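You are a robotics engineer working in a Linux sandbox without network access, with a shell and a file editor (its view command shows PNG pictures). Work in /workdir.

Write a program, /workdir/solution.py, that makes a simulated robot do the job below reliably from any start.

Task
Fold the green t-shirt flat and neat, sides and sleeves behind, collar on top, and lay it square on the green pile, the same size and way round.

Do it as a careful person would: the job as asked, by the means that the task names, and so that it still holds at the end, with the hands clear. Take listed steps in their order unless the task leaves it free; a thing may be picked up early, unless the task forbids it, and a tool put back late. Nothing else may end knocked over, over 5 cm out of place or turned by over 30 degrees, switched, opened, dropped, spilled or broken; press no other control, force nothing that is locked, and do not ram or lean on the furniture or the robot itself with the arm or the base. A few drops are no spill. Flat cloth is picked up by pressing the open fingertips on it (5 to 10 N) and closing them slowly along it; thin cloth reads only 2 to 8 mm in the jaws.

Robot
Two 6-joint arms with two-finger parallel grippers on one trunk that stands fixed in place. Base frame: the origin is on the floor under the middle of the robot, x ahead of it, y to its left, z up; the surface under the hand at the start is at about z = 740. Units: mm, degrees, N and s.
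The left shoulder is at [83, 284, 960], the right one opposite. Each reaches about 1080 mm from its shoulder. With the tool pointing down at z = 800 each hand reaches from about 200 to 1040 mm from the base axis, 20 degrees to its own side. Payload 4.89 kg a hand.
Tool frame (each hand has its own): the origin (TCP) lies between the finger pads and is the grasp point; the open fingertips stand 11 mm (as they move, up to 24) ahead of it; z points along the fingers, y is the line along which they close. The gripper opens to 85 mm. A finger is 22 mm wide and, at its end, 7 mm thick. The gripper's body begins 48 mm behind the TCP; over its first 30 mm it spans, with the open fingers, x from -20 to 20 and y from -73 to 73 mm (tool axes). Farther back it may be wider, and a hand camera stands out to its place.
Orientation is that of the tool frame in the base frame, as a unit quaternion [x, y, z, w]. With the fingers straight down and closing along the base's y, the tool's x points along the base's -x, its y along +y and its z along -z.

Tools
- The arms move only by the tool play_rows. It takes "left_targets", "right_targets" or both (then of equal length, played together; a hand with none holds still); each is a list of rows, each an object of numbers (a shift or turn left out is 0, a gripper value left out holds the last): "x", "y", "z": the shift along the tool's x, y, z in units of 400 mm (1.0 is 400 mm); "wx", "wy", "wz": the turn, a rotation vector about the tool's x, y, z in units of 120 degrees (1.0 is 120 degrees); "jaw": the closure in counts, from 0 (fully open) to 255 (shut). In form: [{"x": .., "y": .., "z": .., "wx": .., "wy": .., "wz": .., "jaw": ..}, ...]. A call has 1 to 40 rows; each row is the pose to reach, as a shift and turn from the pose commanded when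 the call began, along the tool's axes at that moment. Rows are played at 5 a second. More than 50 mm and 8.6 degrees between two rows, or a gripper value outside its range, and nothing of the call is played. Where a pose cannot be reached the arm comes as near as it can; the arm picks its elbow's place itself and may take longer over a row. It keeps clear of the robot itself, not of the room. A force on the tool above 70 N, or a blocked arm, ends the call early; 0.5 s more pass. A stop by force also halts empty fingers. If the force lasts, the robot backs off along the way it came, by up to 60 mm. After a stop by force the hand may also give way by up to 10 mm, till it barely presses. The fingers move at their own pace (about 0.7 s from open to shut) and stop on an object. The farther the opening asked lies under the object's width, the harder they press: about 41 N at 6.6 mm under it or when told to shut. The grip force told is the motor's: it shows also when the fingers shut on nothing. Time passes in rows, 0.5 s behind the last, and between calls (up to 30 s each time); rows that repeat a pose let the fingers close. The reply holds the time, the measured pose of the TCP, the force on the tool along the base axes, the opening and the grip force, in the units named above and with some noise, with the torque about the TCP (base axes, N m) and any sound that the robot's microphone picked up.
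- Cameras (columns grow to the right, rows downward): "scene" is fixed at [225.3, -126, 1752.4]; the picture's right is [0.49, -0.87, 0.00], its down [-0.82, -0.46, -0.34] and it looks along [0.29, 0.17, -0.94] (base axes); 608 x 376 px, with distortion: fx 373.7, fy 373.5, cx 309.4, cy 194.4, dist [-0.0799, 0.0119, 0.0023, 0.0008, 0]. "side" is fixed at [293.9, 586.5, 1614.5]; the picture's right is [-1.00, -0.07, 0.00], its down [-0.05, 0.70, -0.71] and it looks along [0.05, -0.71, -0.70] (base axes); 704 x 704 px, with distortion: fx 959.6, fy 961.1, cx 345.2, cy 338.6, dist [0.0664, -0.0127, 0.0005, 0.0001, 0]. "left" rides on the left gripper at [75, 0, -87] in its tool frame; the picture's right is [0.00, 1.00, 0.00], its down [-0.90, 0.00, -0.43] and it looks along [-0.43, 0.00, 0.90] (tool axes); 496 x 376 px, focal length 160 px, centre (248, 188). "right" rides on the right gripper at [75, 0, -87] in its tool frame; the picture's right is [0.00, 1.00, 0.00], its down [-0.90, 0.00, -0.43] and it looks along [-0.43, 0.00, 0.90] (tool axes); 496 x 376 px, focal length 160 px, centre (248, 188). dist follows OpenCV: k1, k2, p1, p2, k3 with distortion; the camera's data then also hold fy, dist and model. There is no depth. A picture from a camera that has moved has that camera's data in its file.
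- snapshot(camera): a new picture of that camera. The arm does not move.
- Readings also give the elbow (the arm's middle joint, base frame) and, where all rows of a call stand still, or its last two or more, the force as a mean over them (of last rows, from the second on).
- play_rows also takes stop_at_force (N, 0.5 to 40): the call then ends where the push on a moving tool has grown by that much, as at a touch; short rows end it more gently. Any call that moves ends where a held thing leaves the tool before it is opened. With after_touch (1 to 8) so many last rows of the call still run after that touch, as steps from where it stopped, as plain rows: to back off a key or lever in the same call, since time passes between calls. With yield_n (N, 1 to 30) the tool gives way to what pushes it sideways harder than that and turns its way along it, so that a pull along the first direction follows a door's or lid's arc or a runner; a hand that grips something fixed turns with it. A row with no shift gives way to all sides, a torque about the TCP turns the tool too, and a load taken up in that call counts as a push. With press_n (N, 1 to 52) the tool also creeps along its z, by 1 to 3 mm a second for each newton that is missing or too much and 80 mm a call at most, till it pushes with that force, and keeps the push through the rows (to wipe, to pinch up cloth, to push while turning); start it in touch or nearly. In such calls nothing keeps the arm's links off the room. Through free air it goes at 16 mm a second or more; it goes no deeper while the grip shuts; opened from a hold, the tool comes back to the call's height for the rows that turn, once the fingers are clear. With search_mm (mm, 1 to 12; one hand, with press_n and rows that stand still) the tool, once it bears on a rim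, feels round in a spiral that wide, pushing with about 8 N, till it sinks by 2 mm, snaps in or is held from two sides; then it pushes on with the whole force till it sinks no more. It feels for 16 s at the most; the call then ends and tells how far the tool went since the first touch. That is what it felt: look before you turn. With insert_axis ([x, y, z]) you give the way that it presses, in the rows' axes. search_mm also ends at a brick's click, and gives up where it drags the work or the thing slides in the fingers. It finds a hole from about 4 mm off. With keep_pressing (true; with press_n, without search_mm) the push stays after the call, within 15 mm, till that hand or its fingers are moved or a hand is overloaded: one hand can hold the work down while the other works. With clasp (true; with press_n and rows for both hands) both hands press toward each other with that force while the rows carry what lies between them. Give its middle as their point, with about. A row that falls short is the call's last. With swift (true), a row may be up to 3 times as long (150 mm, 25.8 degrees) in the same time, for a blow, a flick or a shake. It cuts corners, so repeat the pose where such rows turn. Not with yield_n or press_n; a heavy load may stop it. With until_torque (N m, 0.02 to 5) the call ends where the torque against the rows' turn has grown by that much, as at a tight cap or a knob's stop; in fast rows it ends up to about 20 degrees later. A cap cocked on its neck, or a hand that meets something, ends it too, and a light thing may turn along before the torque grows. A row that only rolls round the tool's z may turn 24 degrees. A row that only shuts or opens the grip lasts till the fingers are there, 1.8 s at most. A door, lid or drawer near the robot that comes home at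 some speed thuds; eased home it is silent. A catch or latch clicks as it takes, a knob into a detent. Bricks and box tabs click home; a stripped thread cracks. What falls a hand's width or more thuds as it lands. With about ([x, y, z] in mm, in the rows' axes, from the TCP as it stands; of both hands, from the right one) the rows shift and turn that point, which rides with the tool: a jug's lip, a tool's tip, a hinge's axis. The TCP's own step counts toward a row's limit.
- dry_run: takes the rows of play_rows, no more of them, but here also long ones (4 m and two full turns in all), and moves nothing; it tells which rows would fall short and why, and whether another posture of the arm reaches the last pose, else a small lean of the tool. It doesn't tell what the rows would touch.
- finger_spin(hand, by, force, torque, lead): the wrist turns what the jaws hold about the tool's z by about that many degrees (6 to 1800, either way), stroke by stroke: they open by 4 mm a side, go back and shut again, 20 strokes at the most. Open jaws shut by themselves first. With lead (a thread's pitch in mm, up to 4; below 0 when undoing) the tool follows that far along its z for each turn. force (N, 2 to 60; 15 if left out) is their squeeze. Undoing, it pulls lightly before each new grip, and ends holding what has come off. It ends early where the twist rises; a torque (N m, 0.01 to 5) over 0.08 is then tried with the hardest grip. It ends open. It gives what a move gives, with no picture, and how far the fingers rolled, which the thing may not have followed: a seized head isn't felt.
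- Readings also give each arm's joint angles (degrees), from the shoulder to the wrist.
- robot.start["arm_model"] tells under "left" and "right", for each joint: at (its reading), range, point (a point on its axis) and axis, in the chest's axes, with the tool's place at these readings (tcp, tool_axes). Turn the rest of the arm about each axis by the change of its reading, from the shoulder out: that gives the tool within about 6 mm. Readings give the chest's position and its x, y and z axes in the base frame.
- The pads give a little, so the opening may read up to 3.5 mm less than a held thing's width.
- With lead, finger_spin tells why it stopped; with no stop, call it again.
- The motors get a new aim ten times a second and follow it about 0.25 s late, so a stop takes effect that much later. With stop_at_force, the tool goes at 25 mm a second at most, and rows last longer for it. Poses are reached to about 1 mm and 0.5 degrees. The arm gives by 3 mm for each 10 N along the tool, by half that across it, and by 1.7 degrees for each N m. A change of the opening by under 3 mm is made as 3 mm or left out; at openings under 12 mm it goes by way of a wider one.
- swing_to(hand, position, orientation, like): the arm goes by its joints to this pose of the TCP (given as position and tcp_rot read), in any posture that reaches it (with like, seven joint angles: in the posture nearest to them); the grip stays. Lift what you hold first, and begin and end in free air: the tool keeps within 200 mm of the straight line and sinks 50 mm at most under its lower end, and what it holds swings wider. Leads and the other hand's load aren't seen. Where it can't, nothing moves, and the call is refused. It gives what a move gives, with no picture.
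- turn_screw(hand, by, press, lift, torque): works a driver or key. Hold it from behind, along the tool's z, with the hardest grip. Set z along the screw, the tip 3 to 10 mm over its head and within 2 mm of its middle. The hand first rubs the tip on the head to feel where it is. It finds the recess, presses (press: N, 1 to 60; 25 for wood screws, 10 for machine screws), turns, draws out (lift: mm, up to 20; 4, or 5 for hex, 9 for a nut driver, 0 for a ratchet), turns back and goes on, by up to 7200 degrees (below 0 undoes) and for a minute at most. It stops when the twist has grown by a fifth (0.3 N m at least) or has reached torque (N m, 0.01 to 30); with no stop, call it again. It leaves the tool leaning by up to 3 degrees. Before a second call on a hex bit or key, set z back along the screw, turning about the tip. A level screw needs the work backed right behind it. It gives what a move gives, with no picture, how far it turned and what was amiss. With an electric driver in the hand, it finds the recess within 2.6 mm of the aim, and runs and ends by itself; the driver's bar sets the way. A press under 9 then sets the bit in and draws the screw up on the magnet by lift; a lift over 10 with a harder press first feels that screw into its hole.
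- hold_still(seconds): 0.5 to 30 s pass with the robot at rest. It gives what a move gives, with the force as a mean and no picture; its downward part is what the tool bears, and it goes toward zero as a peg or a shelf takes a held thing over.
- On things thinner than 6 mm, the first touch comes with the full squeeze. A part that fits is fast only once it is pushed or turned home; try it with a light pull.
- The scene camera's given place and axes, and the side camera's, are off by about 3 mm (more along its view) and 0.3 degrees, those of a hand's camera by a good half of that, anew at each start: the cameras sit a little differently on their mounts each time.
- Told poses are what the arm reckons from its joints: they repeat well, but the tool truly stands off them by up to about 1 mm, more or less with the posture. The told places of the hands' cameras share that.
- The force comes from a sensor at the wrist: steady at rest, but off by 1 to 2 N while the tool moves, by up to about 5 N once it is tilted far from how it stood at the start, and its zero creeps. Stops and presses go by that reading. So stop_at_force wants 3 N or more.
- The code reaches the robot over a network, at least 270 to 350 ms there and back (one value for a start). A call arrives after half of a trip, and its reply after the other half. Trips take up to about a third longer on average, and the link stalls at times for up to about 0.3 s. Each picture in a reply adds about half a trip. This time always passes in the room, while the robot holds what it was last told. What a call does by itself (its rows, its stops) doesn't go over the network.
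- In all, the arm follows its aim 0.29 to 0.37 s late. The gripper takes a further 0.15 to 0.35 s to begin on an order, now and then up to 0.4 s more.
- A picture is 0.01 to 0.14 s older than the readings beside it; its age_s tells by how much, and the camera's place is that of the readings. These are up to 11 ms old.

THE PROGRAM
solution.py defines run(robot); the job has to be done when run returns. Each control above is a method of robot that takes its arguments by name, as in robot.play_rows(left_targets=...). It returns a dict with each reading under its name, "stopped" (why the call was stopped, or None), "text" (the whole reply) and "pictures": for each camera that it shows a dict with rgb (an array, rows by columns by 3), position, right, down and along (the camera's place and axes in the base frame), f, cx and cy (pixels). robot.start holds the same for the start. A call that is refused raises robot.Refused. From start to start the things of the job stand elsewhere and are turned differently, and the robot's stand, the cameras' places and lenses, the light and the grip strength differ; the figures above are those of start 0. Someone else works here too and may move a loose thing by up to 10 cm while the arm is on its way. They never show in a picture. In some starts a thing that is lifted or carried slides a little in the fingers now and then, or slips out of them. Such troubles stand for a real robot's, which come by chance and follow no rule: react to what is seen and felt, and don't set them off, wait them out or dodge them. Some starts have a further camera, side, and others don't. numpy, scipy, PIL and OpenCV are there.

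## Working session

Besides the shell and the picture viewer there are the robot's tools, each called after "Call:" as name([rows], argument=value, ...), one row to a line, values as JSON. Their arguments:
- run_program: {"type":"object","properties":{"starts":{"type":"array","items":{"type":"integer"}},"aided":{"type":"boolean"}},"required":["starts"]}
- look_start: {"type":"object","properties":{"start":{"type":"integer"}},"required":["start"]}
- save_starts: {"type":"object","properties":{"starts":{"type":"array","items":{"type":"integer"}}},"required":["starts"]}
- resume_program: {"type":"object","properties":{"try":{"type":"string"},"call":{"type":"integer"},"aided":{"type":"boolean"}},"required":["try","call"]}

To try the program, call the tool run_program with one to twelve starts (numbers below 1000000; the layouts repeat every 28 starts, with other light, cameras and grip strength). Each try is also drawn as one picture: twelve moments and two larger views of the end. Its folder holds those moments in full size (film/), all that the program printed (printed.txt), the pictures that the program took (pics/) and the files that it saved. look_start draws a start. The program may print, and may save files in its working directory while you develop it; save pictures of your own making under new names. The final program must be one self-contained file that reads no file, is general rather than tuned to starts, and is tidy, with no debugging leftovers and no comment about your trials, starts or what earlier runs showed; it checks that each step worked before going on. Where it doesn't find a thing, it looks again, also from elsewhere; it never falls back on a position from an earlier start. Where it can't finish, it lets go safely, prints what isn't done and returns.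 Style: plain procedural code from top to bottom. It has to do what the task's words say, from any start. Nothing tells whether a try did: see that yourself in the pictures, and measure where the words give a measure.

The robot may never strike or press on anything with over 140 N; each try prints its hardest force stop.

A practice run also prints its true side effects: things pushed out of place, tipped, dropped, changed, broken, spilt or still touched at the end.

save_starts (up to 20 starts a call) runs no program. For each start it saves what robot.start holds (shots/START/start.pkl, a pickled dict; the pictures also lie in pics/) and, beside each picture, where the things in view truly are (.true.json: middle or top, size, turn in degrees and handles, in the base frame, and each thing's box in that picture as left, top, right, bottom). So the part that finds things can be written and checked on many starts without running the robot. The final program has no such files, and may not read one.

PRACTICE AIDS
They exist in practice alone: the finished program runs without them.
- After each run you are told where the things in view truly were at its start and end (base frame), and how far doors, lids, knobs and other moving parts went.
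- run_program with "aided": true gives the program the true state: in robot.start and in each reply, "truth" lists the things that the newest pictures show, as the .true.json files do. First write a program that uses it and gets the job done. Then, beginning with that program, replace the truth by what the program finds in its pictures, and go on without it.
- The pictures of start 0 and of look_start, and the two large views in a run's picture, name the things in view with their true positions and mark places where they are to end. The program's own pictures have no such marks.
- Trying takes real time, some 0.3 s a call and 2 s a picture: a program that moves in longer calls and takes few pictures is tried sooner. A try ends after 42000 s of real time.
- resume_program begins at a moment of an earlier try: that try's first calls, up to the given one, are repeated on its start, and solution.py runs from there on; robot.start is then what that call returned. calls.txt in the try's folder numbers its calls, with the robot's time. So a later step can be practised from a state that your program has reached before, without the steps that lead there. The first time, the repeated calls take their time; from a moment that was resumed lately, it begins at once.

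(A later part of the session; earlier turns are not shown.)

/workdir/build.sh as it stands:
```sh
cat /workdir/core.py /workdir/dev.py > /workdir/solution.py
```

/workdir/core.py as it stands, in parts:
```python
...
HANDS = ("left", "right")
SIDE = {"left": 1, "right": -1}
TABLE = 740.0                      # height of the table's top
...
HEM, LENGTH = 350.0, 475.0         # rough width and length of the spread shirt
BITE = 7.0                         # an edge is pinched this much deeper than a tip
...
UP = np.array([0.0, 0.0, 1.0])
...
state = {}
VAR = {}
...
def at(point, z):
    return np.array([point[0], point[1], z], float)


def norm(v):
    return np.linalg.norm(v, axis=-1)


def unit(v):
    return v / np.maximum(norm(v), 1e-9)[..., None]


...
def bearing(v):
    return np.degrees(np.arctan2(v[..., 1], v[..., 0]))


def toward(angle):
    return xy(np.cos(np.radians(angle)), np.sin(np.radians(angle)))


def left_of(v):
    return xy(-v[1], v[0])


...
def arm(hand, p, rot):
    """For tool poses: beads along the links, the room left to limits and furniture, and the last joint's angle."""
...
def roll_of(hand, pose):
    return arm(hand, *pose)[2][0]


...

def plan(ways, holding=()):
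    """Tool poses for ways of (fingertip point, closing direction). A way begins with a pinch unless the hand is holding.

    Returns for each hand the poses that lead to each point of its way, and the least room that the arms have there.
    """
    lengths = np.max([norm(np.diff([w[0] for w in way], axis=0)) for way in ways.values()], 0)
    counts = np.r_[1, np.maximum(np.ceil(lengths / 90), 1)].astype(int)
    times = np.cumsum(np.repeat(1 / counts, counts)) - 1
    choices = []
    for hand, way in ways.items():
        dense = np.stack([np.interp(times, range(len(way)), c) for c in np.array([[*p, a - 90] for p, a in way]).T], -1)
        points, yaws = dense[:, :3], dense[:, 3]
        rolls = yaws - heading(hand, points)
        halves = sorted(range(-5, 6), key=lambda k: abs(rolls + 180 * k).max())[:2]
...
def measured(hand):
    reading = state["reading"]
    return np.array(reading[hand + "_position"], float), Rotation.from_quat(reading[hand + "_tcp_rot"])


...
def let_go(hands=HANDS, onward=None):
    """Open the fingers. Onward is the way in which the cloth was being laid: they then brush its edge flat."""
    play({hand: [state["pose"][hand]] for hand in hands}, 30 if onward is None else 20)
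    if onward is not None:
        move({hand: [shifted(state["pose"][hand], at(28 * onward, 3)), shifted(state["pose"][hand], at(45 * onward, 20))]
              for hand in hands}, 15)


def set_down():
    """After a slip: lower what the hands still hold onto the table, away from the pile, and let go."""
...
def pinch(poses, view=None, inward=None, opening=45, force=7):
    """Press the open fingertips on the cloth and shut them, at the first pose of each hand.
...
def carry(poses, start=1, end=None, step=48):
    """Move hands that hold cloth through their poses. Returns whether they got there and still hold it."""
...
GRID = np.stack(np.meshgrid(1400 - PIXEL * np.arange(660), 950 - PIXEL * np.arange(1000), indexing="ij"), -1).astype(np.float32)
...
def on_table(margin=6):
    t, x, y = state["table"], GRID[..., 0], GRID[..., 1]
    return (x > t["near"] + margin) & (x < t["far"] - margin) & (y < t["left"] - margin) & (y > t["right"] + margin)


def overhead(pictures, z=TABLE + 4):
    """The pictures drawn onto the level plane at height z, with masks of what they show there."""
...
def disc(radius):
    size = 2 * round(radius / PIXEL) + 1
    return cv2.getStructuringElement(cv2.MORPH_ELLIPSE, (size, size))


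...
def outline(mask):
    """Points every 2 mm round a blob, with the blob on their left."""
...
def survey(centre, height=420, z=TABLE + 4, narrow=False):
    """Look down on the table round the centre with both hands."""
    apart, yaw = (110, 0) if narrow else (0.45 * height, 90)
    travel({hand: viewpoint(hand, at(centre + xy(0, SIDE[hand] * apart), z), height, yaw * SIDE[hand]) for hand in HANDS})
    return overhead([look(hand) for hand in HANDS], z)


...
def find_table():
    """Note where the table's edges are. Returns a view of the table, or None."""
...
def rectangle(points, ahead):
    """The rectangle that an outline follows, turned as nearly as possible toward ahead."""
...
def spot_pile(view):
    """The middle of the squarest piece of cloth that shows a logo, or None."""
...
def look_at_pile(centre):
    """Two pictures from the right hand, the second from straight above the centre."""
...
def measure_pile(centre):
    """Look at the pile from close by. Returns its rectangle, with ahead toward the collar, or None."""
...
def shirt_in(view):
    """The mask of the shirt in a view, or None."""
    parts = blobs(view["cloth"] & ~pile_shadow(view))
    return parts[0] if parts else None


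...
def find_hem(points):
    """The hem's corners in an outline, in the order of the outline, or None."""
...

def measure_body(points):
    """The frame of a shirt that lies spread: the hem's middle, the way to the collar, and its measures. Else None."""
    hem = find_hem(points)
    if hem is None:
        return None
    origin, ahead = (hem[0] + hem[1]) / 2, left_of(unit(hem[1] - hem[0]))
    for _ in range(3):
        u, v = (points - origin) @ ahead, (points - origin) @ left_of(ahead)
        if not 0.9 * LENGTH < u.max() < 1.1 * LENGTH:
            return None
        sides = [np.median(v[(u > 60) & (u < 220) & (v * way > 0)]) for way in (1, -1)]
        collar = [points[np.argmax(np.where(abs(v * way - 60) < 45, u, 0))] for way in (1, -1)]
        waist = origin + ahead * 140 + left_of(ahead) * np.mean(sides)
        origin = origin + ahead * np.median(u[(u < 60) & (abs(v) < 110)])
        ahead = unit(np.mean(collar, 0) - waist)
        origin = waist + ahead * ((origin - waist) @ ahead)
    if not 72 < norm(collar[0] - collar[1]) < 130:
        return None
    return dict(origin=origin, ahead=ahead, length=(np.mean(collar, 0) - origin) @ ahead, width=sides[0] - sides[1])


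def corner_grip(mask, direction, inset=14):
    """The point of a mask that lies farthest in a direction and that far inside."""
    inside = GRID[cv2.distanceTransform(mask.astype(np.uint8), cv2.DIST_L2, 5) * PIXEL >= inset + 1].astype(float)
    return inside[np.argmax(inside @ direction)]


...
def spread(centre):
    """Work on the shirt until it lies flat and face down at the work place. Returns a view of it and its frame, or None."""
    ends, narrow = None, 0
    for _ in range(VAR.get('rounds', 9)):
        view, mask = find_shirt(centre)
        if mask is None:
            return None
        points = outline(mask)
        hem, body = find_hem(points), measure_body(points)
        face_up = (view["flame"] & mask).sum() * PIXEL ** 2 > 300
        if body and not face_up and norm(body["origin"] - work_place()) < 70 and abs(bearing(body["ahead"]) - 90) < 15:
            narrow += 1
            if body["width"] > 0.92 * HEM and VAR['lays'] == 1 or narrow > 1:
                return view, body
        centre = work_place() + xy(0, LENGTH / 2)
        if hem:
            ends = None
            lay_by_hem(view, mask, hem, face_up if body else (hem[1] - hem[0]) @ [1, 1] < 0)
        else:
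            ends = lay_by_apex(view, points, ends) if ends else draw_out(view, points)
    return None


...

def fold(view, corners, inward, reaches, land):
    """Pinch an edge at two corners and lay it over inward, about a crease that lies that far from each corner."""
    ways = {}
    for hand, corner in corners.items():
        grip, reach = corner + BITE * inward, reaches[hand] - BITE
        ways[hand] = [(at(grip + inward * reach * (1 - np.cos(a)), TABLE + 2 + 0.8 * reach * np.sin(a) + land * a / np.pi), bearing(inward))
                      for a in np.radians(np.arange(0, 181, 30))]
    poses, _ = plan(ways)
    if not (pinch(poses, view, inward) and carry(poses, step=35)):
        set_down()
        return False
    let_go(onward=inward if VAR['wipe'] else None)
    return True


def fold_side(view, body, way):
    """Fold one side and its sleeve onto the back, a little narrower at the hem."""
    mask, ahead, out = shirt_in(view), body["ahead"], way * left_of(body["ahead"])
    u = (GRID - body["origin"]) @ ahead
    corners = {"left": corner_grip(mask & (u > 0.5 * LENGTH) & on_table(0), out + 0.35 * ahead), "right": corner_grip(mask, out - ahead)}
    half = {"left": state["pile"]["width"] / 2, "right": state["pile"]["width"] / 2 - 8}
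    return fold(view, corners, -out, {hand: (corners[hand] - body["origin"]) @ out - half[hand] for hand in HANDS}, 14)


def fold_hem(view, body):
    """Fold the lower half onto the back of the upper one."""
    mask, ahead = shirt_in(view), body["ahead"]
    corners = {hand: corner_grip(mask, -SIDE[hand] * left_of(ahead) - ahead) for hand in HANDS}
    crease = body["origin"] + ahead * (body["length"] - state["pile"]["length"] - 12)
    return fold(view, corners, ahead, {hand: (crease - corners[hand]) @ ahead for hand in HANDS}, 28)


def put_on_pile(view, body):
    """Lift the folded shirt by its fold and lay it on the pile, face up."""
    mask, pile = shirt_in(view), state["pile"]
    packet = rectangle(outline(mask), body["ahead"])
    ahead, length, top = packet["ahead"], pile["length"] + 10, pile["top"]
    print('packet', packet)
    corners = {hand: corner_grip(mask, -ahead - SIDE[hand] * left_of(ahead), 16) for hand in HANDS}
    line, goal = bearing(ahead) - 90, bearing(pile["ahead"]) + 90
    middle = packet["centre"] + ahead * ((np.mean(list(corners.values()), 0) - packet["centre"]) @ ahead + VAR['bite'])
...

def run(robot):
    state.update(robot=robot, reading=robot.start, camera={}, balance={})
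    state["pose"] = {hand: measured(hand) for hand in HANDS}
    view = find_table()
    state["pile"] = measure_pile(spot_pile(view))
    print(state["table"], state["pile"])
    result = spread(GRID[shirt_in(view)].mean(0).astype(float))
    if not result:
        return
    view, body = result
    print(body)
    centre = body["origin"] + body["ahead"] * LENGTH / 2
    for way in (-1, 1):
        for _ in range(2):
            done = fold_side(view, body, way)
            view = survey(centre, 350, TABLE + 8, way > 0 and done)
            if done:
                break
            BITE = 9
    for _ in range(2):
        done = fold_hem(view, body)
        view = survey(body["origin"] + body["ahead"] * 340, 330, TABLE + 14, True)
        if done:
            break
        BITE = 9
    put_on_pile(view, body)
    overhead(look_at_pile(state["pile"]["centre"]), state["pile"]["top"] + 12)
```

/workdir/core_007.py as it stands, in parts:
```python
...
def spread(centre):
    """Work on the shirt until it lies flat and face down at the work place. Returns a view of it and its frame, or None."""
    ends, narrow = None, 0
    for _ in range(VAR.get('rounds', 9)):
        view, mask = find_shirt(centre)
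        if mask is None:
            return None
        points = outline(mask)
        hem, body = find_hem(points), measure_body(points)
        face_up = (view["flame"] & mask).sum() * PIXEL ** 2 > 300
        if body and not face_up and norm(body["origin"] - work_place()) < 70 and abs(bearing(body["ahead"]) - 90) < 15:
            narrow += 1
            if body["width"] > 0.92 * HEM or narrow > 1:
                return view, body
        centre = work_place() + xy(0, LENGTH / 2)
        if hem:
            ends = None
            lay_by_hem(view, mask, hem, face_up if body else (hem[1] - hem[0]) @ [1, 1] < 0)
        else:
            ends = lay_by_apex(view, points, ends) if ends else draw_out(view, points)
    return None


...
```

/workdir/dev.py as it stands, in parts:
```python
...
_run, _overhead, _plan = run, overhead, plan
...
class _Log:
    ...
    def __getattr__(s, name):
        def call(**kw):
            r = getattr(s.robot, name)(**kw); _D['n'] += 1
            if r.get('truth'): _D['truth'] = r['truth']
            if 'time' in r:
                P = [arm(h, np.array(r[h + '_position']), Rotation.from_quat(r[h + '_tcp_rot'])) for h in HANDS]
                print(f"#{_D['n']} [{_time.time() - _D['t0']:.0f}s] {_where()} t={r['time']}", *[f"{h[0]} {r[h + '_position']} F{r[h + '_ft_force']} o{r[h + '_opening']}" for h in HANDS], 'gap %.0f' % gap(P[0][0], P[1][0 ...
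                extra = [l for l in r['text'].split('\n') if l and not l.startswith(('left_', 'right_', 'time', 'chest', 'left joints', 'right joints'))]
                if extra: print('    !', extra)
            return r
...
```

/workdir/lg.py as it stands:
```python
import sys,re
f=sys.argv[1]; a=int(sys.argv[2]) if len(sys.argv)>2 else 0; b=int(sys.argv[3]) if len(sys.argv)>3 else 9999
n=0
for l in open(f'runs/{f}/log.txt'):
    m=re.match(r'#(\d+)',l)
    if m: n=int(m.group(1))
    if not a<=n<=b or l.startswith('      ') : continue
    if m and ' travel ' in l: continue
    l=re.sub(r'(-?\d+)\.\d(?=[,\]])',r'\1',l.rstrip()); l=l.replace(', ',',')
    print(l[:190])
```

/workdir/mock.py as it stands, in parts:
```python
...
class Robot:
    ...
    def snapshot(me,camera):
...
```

View /workdir/pics/h1.png

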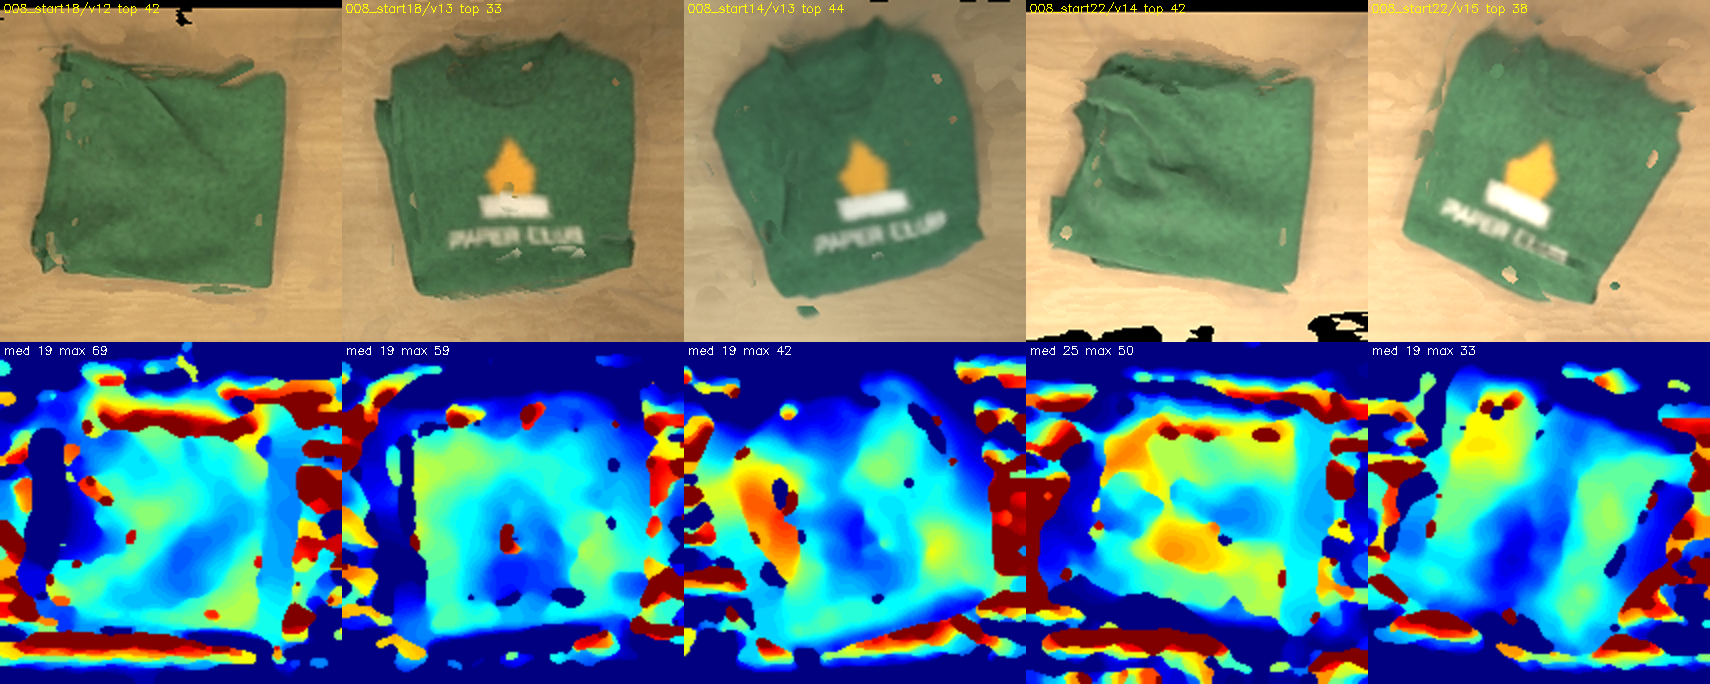

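```bash
cd /workdir; python3 - <<'E'
s=open('core.py').read()
def rep(a,b,new):
    global s
    i=s.index(a); j=s.index(b,i) if b else len(s); s=s[:i]+new+s[j:]
rep("def measure_body(","def corner_grip(",'''def fit_body(points, origin, ahead, open_side=0, width=HEM):
    """Fit a frame (the hem's middle and the way to the collar) to an outline, with the shirt's measures. Else None.

    Where only one side is still unfolded, the middle line is reckoned from that side and the width.
    """
    for _ in range(3):
        u, v = (points - origin) @ ahead, (points - origin) @ left_of(ahead)
        bands = [(u > 60) & (u < 220) & (v * way > 0) for way in (1, -1)] + [(u < 60) & (abs(v) < 70)]
        if not (0.9 * LENGTH < u.max() < 1.1 * LENGTH and all(band.any() for band in bands)):
            return None
        sides = [np.median(v[band]) for band in bands[:2]]
        collar = [points[np.argmax(np.where(abs(v * way - 60) < 45, u, 0))] for way in (1, -1)]
        waist = origin + ahead * 140 + left_of(ahead) * (sides[open_side < 0] - open_side * width / 2 if open_side else np.mean(sides))
        origin = origin + ahead * np.median(u[bands[2]])
        ahead = unit(np.mean(collar, 0) - waist)
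        origin = waist + ahead * ((origin - waist) @ ahead)
    if not 72 < norm(collar[0] - collar[1]) < 130:
        return None
    return dict(origin=origin, ahead=ahead, length=(np.mean(collar, 0) - origin) @ ahead, width=sides[0] - sides[1])


def measure_body(points):
    """The frame of a shirt that lies spread, or None."""
    hem = find_hem(points)
    return hem and fit_body(points, (hem[0] + hem[1]) / 2, left_of(unit(hem[1] - hem[0])))


''')
s=s.replace('''            if body["width"] > 0.92 * HEM and VAR['lays'] == 1 or narrow > 1:''','''            if body["width"] > 0.92 * HEM or narrow > 1:''')
rep("def fold(",None,'''def fold(view, corners, inward, reaches, land):
    """Pinch an edge at two corners and lay it over inward, about a crease that lies that far from each corner."""
    ways = {}
    for hand, corner in corners.items():
        grip, reach = corner + BITE * inward, reaches[hand] - BITE
        ways[hand] = [(at(grip + inward * reach * (1 - np.cos(a)), TABLE + 2 + 0.8 * reach * np.sin(a) + land * a / np.pi), bearing(inward))
                      for a in np.radians(np.arange(0, 181, 30))]
    poses, _ = plan(ways)
    if not (pinch(poses, view, inward) and carry(poses, step=35)):
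        set_down()
        return False
    let_go()
    return True


def fold_side(view, body, way):
    """Fold one side and its sleeve onto the back. The crease slants toward the middle of the hem, so the flap stays shut."""
    mask, ahead, out = shirt_in(view), body["ahead"], way * left_of(body["ahead"])
    u = (GRID - body["origin"]) @ ahead
    corners = {"left": corner_grip(mask & (u > 0.5 * LENGTH) & on_table(0), out + 0.35 * ahead), "right": corner_grip(mask, out - ahead)}
    low = body["origin"] + out * VAR['waist']
    high = body["origin"] + out * (state["pile"]["width"] / 2 + VAR['shoulder']) + ahead * 0.92 * LENGTH
    inward = -way * left_of(unit(high - low))
    return fold(view, corners, inward, {hand: (low - corners[hand]) @ inward for hand in HANDS}, 14)


def fold_hem(view, body):
    """Fold the lower half onto the back of the upper one."""
    mask, ahead = shirt_in(view), body["ahead"]
    corners = {hand: corner_grip(mask, -SIDE[hand] * left_of(ahead) - ahead) for hand in HANDS}
    crease = body["origin"] + ahead * (body["length"] / 2 - VAR['short'])
    return fold(view, corners, ahead, {hand: (crease - corners[hand]) @ ahead for hand in HANDS}, 28)


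def put_on_pile(view, body):
    """Lift the folded shirt by its fold and lay it on the pile, face up."""
    mask, pile, ahead, e = shirt_in(view), state["pile"], body["ahead"], VAR['end']
    points = outline(mask)
    packet = rectangle(points, ahead)
    length, top = pile["length"] + 10, pile["top"]
    print('packet', packet)
    corners = {hand: corner_grip(mask, e * ahead - SIDE[hand] * left_of(ahead), 16) for hand in HANDS}
    if e > 0:
        v = (GRID - body["origin"]) @ left_of(ahead)
        corners = {hand: corner_grip(mask & (cv2.dilate((abs(v + SIDE[hand] * 80) < 3).astype(np.uint8), disc(16)) > 0), ahead, 16) for hand in HANDS}
    line, goal = bearing(ahead) - 90, bearing(pile["ahead"]) + 90
    middle = body["origin"] + ahead * ((np.mean(list(corners.values()), 0) - body["origin"]) @ ahead - e * VAR['bite'])
    final = pile["centre"] + e * pile["ahead"] * (length / 2 - VAR['bite'] - (5 if e < 0 else 20))
    start, end = middle - e * 150 * ahead, final - e * pile["ahead"] * (length - 10)
    keys = [(middle - e * 60 * ahead, TABLE + 130, line), (start, top + length + 15, line), (end, top + length + 15, goal)]
    keys += [(final - e * pile["ahead"] * u, top + z, goal) for u, z in ((length - 30, length - 25), (0.5 * length, 0.6 * length), (35, 60), (0, 20))]
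    ways = {}
    for hand in HANDS:
        v = abs((corners[hand] - middle) @ left_of(ahead))
        ways[hand] = [(at(corners[hand] - e * VAR['bite'] * ahead, TABLE + 4), line + 90)]
        ways[hand] += [(at(c + SIDE[hand] * v * toward(a), z), a + 90) for c, z, a in keys]
    poses, _ = plan(ways)
    done = pinch(poses, view, -e * ahead, 50, 9) and carry(poses, 1, 4, 45)
    state["robot"].snapshot(camera="scene")
    if not (done and carry(poses, 4, step=30)):
        set_down()
        return False
    let_go()
    return True


def run(robot):
    state.update(robot=robot, reading=robot.start, camera={}, balance={})
    state["pose"] = {hand: measured(hand) for hand in HANDS}
    view = find_table()
    state["pile"] = measure_pile(spot_pile(view))
    print(state["table"], state["pile"])
    result = spread(GRID[shirt_in(view)].mean(0).astype(float))
    if not result:
        return
    view, body = result
    width = body["width"]
    print(body)
    centre = body["origin"] + body["ahead"] * LENGTH / 2
    for way in (-1, 1):
        for _ in range(2):
            done = fold_side(view, body, way)
            view = survey(centre, 350, TABLE + 8, way > 0 and done)
            new = fit_body(outline(shirt_in(view)), body["origin"], body["ahead"], 0 if way > 0 and done else 1, width)
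            print('refit', new)
            body = new or body
            if done:
                break
    for _ in range(2):
        done = fold_hem(view, body)
        view = survey(body["origin"] + body["ahead"] * 340, 330, TABLE + 14, True)
        if done:
            break
    if not put_on_pile(view, body):
        view = survey(body["origin"] + body["ahead"] * 340, 330, TABLE + 14, True)
        put_on_pile(view, body)
    overhead(look_at_pile(state["pile"]["centre"]), state["pile"]["top"] + 12)
''')
open('core.py','w').write(s)
d=open('dev.py').read()
i=d.index('def plan('); j=d.index('def run(')
d=d[:i]+'''def plan(ways, holding=()):
    poses, room = _plan(ways, holding)
    print('    plan room %.0f' % room, *['\\n      %s %s' % (h, [(int(arm(h, *q[-1])[1][0]), int(np.degrees(np.arccos(np.clip(-q[-1][1].apply(UP)[2], -1, 1)))), int(roll_of(h, q[-1]))) for q in w]) for h, w in poses.items()])
    return poses, room
'''+d[j:]
d=d.replace("if extra: print('    !', extra)","if extra: print('    !', extra, [r[h + '_tcp_rot'] for h in HANDS])")
open('dev.py','w').write(d)
E
cat > variants.py <<'E'
i = k % 28 % 12
end, waist, short = [(-1, 80, 2), (-1, 68, 2), (1, 90, 5)][i % 3]
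VAR.update(rounds=4, skews=[(0, 12, 24, 36), (12, 24, 36)][(i // 3) % 2], end=end, waist=waist, short=short, shoulder=0, bite=8)
E
sh build.sh; for k in 0 2 5 6 13 23 15; do ( python3 mock.py $k 2>&1 | tail -3; echo $k $(grep -o 'plan room [-0-9]*' /tmp/m_start$k/log.txt | cut -c10- | tr '\n' ' ') mingap $(grep -o 'gap [-0-9]*' /tmp/m_start$k/log.txt | cut -c4- | sort -n | head -1) $(tail -1 /tmp/m_start$k/log.txt | cut -c1-60) ) ; done
```

```text
0 19 22 18 18 18 19 19 mingap 31 view v13 after call 82 truth [[345.0, 7.0, 746.0], [384
2 18 33 9 60 18 20 20 mingap 32 view v13 after call 82 truth [[509.0, 8.0, 746.0], [524
5 21 22 19 18 60 19 17 mingap 30 view v13 after call 81 truth [[648.0, 9.0, 746.0], [679
6 21 18 -6 17 18 50 14 -50 mingap 29 view v13 after call 81 truth [[756.0, 101.0, 746.0], [7
13 21 19 12 19 60 17 -5 mingap 31 view v13 after call 81 truth [[661.0, 21.0, 746.0], [69
23 20 36 21 60 60 20 6 mingap 28 view v13 after call 81 truth [[480.0, -197.0, 746.0], [
15 18 38 -26 1 18 60 20 25 19 mingap 29 view v13 after call 81 truth [[414.0, 217.0, 746.0], [4
```

```bash
cd /workdir; sed -i 's/^i = .*/i = k/' variants.py; cat variants.py; sh build.sh; python3 mock.py 26 | tail -2; tail -1 /tmp/m_start26/log.txt | cut -c1-80; cp core.py core_010.py
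```

```text
i = k
end, waist, short = [(-1, 80, 2), (-1, 68, 2), (1, 90, 5)][i % 3]
VAR.update(rounds=4, skews=[(0, 12, 24, 36), (12, 24, 36)][(i // 3) % 2], end=end, waist=waist, short=short, shoulder=0, bite=8)
    view v13 after call 82  truth [[347.0, -16.0, 746.0], [389.0, 18.0, 742.0], 
```

Call:
run_program(starts=[24,25,26,27,28,29,30,31,32,33,34,35], aided=true)

```text
start 24: the program ran to its end; ended at 175 s after 74 calls; force stops 0; side effects: none; picture: runs/010_start24/film.png
truly, at the start (base frame, mm): green t-shirt middle [546.0, 41.0, 766.0], its own corners (two of the hem, then the upper outer ends) [[494.0, 10.0, 746.0], [514.0, 60.0, 742.0], [560.0, 9.0, 741.0], [525.0, 185.0, 747.0]], the middle of its top edge [580.0, 84.0, 742.0], 20% lying open; folded green t-shirt middle [540.0, -440.0, 771.0], turned -73.0 degrees; folded green t-shirt middle [542.0, -442.0, 750.0], turned -75.0 degrees
truly, at the end (base frame, mm): green t-shirt middle [538.0, 284.0, 775.0], its own corners (two of the hem, then the upper outer ends) [[467.0, 316.0, 746.0], [519.0, 238.0, 747.0], [564.0, 111.0, 755.0], [509.0, 354.0, 741.0]], the middle of its top edge [557.0, 309.0, 742.0], 22% lying open; folded green t-shirt middle [540.0, -440.0, 771.0], turned -73.0 degrees; folded green t-shirt middle [542.0, -442.0, 750.0], turned -75.0 degrees

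start 25: the program ran to its end; ended at 133 s after 63 calls; force stops 0; side effects: none; picture: runs/010_start25/film.png
truly, at the start (base frame, mm): green t-shirt middle [681.0, 86.0, 766.0], its own corners (two of the hem, then the upper outer ends) [[625.0, 65.0, 746.0], [654.0, 111.0, 742.0], [690.0, 52.0, 741.0], [686.0, 232.0, 747.0]], the middle of its top edge [723.0, 122.0, 742.0], 20% lying open; folded green t-shirt middle [759.0, -379.0, 771.0], turned -84.0 degrees; folded green t-shirt middle [761.0, -383.0, 750.0], turned -86.0 degrees
truly, at the end (base frame, mm): green t-shirt middle [684.0, 291.0, 763.0], its own corners (two of the hem, then the upper outer ends) [[634.0, 223.0, 745.0], [670.0, 148.0, 742.0], [724.0, 173.0, 741.0], [658.0, 358.0, 741.0]], the middle of its top edge [690.0, 326.0, 754.0], 26% lying open; folded green t-shirt middle [759.0, -379.0, 771.0], turned -84.0 degrees; folded green t-shirt middle [761.0, -383.0, 750.0], turned -86.0 degrees

start 26: the program ran to its end; ended at 163 s after 74 calls; force stops 0; side effects: club tee is still touched; picture: runs/010_start26/film.png
truly, at the start (base frame, mm): green t-shirt middle [406.0, -15.0, 766.0], its own corners (two of the hem, then the upper outer ends) [[347.0, -16.0, 746.0], [389.0, 18.0, 742.0], [403.0, -50.0, 741.0], [459.0, 121.0, 747.0]], the middle of its top edge [458.0, 5.0, 742.0], 20% lying open; folded green t-shirt middle [523.0, -392.0, 771.0], turned -84.0 degrees; folded green t-shirt middle [526.0, -397.0, 750.0], turned -87.0 degrees
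truly, at the end (base frame, mm): green t-shirt middle [438.0, -58.0, 774.0], its own corners (two of the hem, then the upper outer ends) [[311.0, -65.0, 748.0], [394.0, -37.0, 752.0], [431.0, -76.0, 849.0], [559.0, -113.0, 741.0]], the middle of its top edge [415.0, -79.0, 796.0], 22% lying open; folded green t-shirt middle [523.0, -392.0, 771.0], turned -84.0 degrees; folded green t-shirt middle [526.0, -397.0, 750.0], turned -87.0 degrees

start 27: the program ran to its end; ended at 98 s after 49 calls; force stops 0; side effects: club tee is still touched; picture: runs/010_start27/film.png
truly, at the start (base frame, mm): green t-shirt middle [606.0, -108.0, 766.0], its own corners (two of the hem, then the upper outer ends) [[546.0, -107.0, 746.0], [589.0, -75.0, 742.0], [602.0, -143.0, 741.0], [663.0, 26.0, 747.0]], the middle of its top edge [658.0, -89.0, 742.0], 20% lying open; folded green t-shirt middle [641.0, -443.0, 771.0], turned -96.0 degrees; folded green t-shirt middle [638.0, -456.0, 750.0], turned -98.0 degrees
truly, at the end (base frame, mm): green t-shirt middle [418.0, -56.0, 782.0], its own corners (two of the hem, then the upper outer ends) [[440.0, -166.0, 742.0], [360.0, -52.0, 742.0], [411.0, -100.0, 850.0], [403.0, -67.0, 741.0]], the middle of its top edge [472.0, -17.0, 742.0], 15% lying open; folded green t-shirt middle [641.0, -443.0, 771.0], turned -96.0 degrees; folded green t-shirt middle [638.0, -456.0, 750.0], turned -98.0 degrees

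start 28: the program ran to its end; ended at 100 s after 49 calls; force stops 0; side effects: club tee is still touched; picture: runs/010_start28/film.png
truly, at the start (base frame, mm): green t-shirt middle [404.0, 13.0, 766.0], its own corners (two of the hem, then the upper outer ends) [[345.0, 7.0, 746.0], [384.0, 44.0, 742.0], [404.0, -22.0, 741.0], [445.0, 153.0, 747.0]], the middle of its top edge [454.0, 38.0, 742.0], 20% lying open; folded green t-shirt middle [486.0, -365.0, 771.0], turned -114.0 degrees; folded green t-shirt middle [481.0, -367.0, 750.0], turned -117.0 degrees
truly, at the end (base frame, mm): green t-shirt middle [435.0, -30.0, 774.0], its own corners (two of the hem, then the upper outer ends) [[440.0, -48.0, 741.0], [360.0, -61.0, 742.0], [416.0, -113.0, 746.0], [399.0, -19.0, 741.0]], the middle of its top edge [467.0, -60.0, 742.0], 16% lying open; folded green t-shirt middle [486.0, -365.0, 771.0], turned -114.0 degrees; folded green t-shirt middle [481.0, -367.0, 750.0], turned -117.0 degrees

start 29: the program ran to its end; ended at 166 s after 74 calls; force stops 0; side effects: none; picture: runs/010_start29/film.png
truly, at the start (base frame, mm): green t-shirt middle [366.0, -85.0, 766.0], its own corners (two of the hem, then the upper outer ends) [[306.0, -88.0, 746.0], [347.0, -53.0, 742.0], [363.0, -120.0, 741.0], [414.0, 53.0, 747.0]], the middle of its top edge [416.0, -63.0, 742.0], 20% lying open; folded green t-shirt middle [428.0, -357.0, 771.0], turned -75.0 degrees; folded green t-shirt middle [430.0, -358.0, 750.0], turned -78.0 degrees
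truly, at the end (base frame, mm): green t-shirt middle [527.0, 296.0, 765.0], its own corners (two of the hem, then the upper outer ends) [[469.0, 321.0, 744.0], [434.0, 180.0, 750.0], [596.0, 112.0, 752.0], [482.0, 363.0, 745.0]], the middle of its top edge [540.0, 325.0, 742.0], 28% lying open; folded green t-shirt middle [428.0, -357.0, 771.0], turned -75.0 degrees; folded green t-shirt middle [430.0, -358.0, 750.0], turned -78.0 degrees

start 30: the program ran to its end; ended at 155 s after 73 calls; force stops 0; side effects: none; picture: runs/010_start30/film.png
truly, at the start (base frame, mm): green t-shirt middle [557.0, 42.0, 766.0], its own corners (two of the hem, then the upper outer ends) [[509.0, 8.0, 746.0], [524.0, 59.0, 742.0], [574.0, 12.0, 741.0], [524.0, 184.0, 747.0]], the middle of its top edge [588.0, 88.0, 742.0], 20% lying open; folded green t-shirt middle [616.0, -265.0, 771.0], turned -105.0 degrees; folded green t-shirt middle [612.0, -275.0, 750.0], turned -108.0 degrees
truly, at the end (base frame, mm): green t-shirt middle [526.0, 430.0, 765.0], its own corners (two of the hem, then the upper outer ends) [[426.0, 365.0, 745.0], [530.0, 298.0, 742.0], [544.0, 370.0, 741.0], [457.0, 470.0, 757.0]], the middle of its top edge [610.0, 431.0, 741.0], 23% lying open; folded green t-shirt middle [616.0, -265.0, 771.0], turned -105.0 degrees; folded green t-shirt middle [612.0, -275.0, 750.0], turned -108.0 degrees

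start 31: the program ran to its end; ended at 148 s after 70 calls; force stops 0; side effects: club tee is still touched; picture: runs/010_start31/film.png
truly, at the start (base frame, mm): green t-shirt middle [592.0, -86.0, 766.0], its own corners (two of the hem, then the upper outer ends) [[537.0, -110.0, 746.0], [563.0, -63.0, 742.0], [602.0, -119.0, 741.0], [589.0, 60.0, 747.0]], the middle of its top edge [631.0, -47.0, 742.0], 20% lying open; folded green t-shirt middle [620.0, -555.0, 771.0], turned -79.0 degrees; folded green t-shirt middle [623.0, -557.0, 750.0], turned -81.0 degrees
truly, at the end (base frame, mm): green t-shirt middle [444.0, -69.0, 773.0], its own corners (two of the hem, then the upper outer ends) [[382.0, -121.0, 742.0], [375.0, -57.0, 762.0], [350.0, -84.0, 795.0], [504.0, -118.0, 741.0]], the middle of its top edge [436.0, -65.0, 787.0], 18% lying open; folded green t-shirt middle [620.0, -555.0, 771.0], turned -79.0 degrees; folded green t-shirt middle [623.0, -557.0, 750.0], turned -81.0 degrees

start 32: the program ran to its end; ended at 105 s after 49 calls; force stops 0; side effects: club tee is still touched; picture: runs/010_start32/film.png
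truly, at the start (base frame, mm): green t-shirt middle [555.0, -35.0, 766.0], its own corners (two of the hem, then the upper outer ends) [[504.0, -67.0, 746.0], [523.0, -16.0, 742.0], [570.0, -67.0, 741.0], [530.0, 109.0, 747.0]], the middle of its top edge [588.0, 9.0, 742.0], 20% lying open; folded green t-shirt middle [586.0, -389.0, 771.0], turned -82.0 degrees; folded green t-shirt middle [589.0, -392.0, 750.0], turned -85.0 degrees
truly, at the end (base frame, mm): green t-shirt middle [432.0, -55.0, 783.0], its own corners (two of the hem, then the upper outer ends) [[472.0, -124.0, 749.0], [344.0, 10.0, 743.0], [419.0, -70.0, 843.0], [452.0, -59.0, 741.0]], the middle of its top edge [481.0, -47.0, 751.0], 14% lying open; folded green t-shirt middle [586.0, -389.0, 771.0], turned -82.0 degrees; folded green t-shirt middle [589.0, -392.0, 750.0], turned -85.0 degrees

start 33: the program ran to its end; ended at 162 s after 71 calls; force stops 0; side effects: club tee is still touched; picture: runs/010_start33/film.png
truly, at the start (base frame, mm): green t-shirt middle [705.0, 26.0, 766.0], its own corners (two of the hem, then the upper outer ends) [[648.0, 9.0, 746.0], [679.0, 53.0, 742.0], [711.0, -8.0, 741.0], [718.0, 172.0, 747.0]], the middle of its top edge [749.0, 61.0, 742.0], 20% lying open; folded green t-shirt middle [734.0, -291.0, 771.0], turned -89.0 degrees; folded green t-shirt middle [732.0, -299.0, 750.0], turned -92.0 degrees
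truly, at the end (base frame, mm): green t-shirt middle [620.0, 13.0, 779.0], its own corners (two of the hem, then the upper outer ends) [[570.0, -71.0, 742.0], [676.0, -54.0, 742.0], [532.0, 11.0, 736.0], [659.0, -33.0, 785.0]], the middle of its top edge [603.0, 7.0, 835.0], 16% lying open; folded green t-shirt middle [734.0, -291.0, 771.0], turned -89.0 degrees; folded green t-shirt middle [732.0, -299.0, 750.0], turned -92.0 degrees

start 34: the program ran to its end; ended at 188 s after 81 calls; force stops 0; side effects: club tee is still touched; picture: runs/010_start34/film.png
truly, at the start (base frame, mm): green t-shirt middle [801.0, 141.0, 766.0], its own corners (two of the hem, then the upper outer ends) [[756.0, 101.0, 746.0], [766.0, 154.0, 742.0], [821.0, 112.0, 741.0], [753.0, 279.0, 747.0]], the middle of its top edge [827.0, 190.0, 742.0], 20% lying open
truly, at the end (base frame, mm): green t-shirt middle [666.0, 88.0, 780.0], its own corners (two of the hem, then the upper outer ends) [[685.0, 99.0, 745.0], [595.0, 145.0, 742.0], [631.0, 47.0, 752.0], [703.0, 45.0, 798.0]], the middle of its top edge [663.0, 75.0, 858.0], 15% lying open; folded green t-shirt middle [906.0, -247.0, 771.0], turned -95.0 degrees; folded green t-shirt middle [903.0, -259.0, 750.0], turned -97.0 degrees

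start 35: the program ran to its end; ended at 177 s after 78 calls; force stops 0; side effects: none; picture: runs/010_start35/film.png
truly, at the start (base frame, mm): green t-shirt middle [526.0, 5.0, 766.0], its own corners (two of the hem, then the upper outer ends) [[468.0, -9.0, 746.0], [501.0, 33.0, 742.0], [530.0, -29.0, 741.0], [545.0, 150.0, 747.0]], the middle of its top edge [571.0, 37.0, 742.0], 20% lying open; folded green t-shirt middle [583.0, -383.0, 771.0], turned -107.0 degrees; folded green t-shirt middle [579.0, -391.0, 750.0], turned -110.0 degrees
truly, at the end (base frame, mm): green t-shirt middle [436.0, -51.0, 773.0], its own corners (two of the hem, then the upper outer ends) [[389.0, -131.0, 741.0], [400.0, -17.0, 794.0], [483.0, -153.0, 741.0], [416.0, -74.0, 741.0]], the middle of its top edge [466.0, -56.0, 741.0], 20% lying open; folded green t-shirt middle [583.0, -383.0, 771.0], turned -107.0 degrees; folded green t-shirt middle [579.0, -391.0, 750.0], turned -110.0 degrees
```

```bash
cd /workdir; python3 lg.py 010_start28 15 40; grep -A2 'plan room' runs/010_start28/log.txt | head -12
```

```text
#15 [73s] draw_out/pinch/travel t=26.9 l [430,145,822] F[0,0,-0] o45.4 r [470,-470,1079] F[0,0,0] o45.4 gap 360
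#17 [111s] draw_out/pinch t=29.5 l [430,144,767] F[0,1,2] o45.4 r [470,-470,1079] F[0,0,0] o45.4 gap 352
#18 [255s] draw_out/pinch t=31.7 l [430,144,766] F[-0,0,6] o2.5 r [470,-470,1079] F[0,0,-0] o45.4 gap 352
#19 [411s] draw_out/carry t=35.5 l [509,-106,1426] F[1,2,-0] o2.5 r [470,-469,1080] F[0,-0,0] o45.4 gap 284
#20 [531s] draw_out/carry t=39.2 l [520,286,1063] F[-0,0,0] o2.5 r [470,-469,1080] F[0,-0,0] o45.4 gap 381
#21 [638s] draw_out/travel t=42.2 l [520,286,1063] F[0,0,-0] o2.5 r [520,-74,1010] F[0,-0,-0] o45.4 gap 194
    view v07 after call 22 draw_out truth [[510,197,742],[470,122,741],[509,62,741],[532,286,1042]] neck [552,263,766] open 0.2 top 1052.0
    plan room 31
#23 [768s] draw_out/lay_by_tips/hang_and_lay/pinch/travel t=47.5 l [520,286,1063] F[0,-0,-0] o45.7 r [548,59,821] F[0,-0,0] o45.4 gap 119
#24 [802s] draw_out/lay_by_tips/hang_and_lay/pinch t=49.3 l [520,286,1063] F[-0,-0,-0] o45.7 r [548,59,768] F[0,0,2] o45.4 gap 136
#25 [908s] draw_out/lay_by_tips/hang_and_lay/pinch t=51.4 l [520,286,1064] F[-0,-0,-0] o45.7 r [548,59,768] F[-0,-0,6] o4.3 gap 137
#26 [1043s] draw_out/lay_by_tips/hang_and_lay/carry t=54.7 l [429,314,1213] F[0,0,-0] o45.7 r [429,-101,1213] F[-0,0,-1] o4.3 gap 278
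#27 [1204s] draw_out/lay_by_tips/hang_and_lay/set_down t=57.9 l [429,381,874] F[0,0,-0] o45.4 r [429,-33,873] F[-0,-0,0] o4.3 gap 277
#28 [1350s] draw_out/lay_by_tips/hang_and_lay/set_down/let_go t=59.7 l [429,381,874] F[0,0,0] o32.4 r [429,-33,873] F[0,-0,0] o32.4 gap 277
#29 [1510s] find_shirt/survey/travel t=62.7 l [554,344,1074] F[0,0,0] o32.4 r [555,-177,1073] F[0,0,-0] o32.4 gap 324
    view v08 after call 31 find_shirt/survey truth [[440,-48,741],[360,-61,742],[416,-113,746],[399,-20,741]] neck [467,-60,742] open 0.16 top 838.0
    plan room 32
#32 [1530s] draw_out/travel t=67.5 l [554,345,1074] F[0,0,-0] o32.4 r [470,-469,1079] F[0,0,0] o32.4 gap 383
#33 [1597s] draw_out/pinch/travel t=70.5 l [376,55,821] F[-0,0,0] o45.7 r [470,-470,1079] F[0,0,0] o45.4 gap 286
#35 [1802s] draw_out/set_down/let_go t=73.1 l [376,55,821] F[-0,0,0] o32.4 r [470,-469,1079] F[-0,0,-0] o32.4 gap 286
#36 [1978s] find_shirt/survey/travel t=76.3 l [555,345,1073] F[0,0,0] o32.4 r [555,-175,1073] F[-0,-0,0] o32.4 gap 324
    view v09 after call 38 find_shirt/survey truth [[440,-48,741],[360,-61,742],[416,-113,746],[399,-20,741]] neck [467,-60,742] open 0.16 top 836.0
    plan room 32
#39 [1996s] draw_out/travel t=81.1 l [555,345,1073] F[-0,0,0] o32.4 r [469,-471,1080] F[0,-0,0] o32.4 gap 382
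#40 [2048s] draw_out/pinch/travel t=84.3 l [382,55,822] F[0,0,-0] o45.7 r [469,-471,1080] F[0,-0,0] o45.4 gap 295
    plan room 30 
      left [(43, 0, 6), (130, 0, 6), (14, 29, 38), (49, 0, 26), (130, 0, 0)]
#14 [64s] draw_out/travel t=23.5 l [400.0, 279.7, 1074.1] F[0.6, 1.1, -0.2] o85.3 r [470.6, -470.2, 1079.8] F[-0.1, 0.3, 0.3] o85.3 gap 395
--
    plan room 31 
      left [(129, 0, 0), (90, 0, -4), (12, 0, -17), (130, 0, -12), (14, 0, -6)] 
      right [(43, 0, 18), (130, 0, -24), (109, 0, -20), (130, 0, -15), (14, 0, -8)]
--
    plan room 32 
      left [(43, 0, 41), (130, 0, 41), (14, 29, 38), (49, 0, 26), (130, 0, 0)]
#32 [1530s] draw_out/travel t=67.5 l [554.4, 345.0, 1074.8] F[0.4, 0.8, -0.2] o32.4 r [470.4, -469.7, 1079.8] F[0.2, 0.3, 0.3] o32.4 gap 383
--
```

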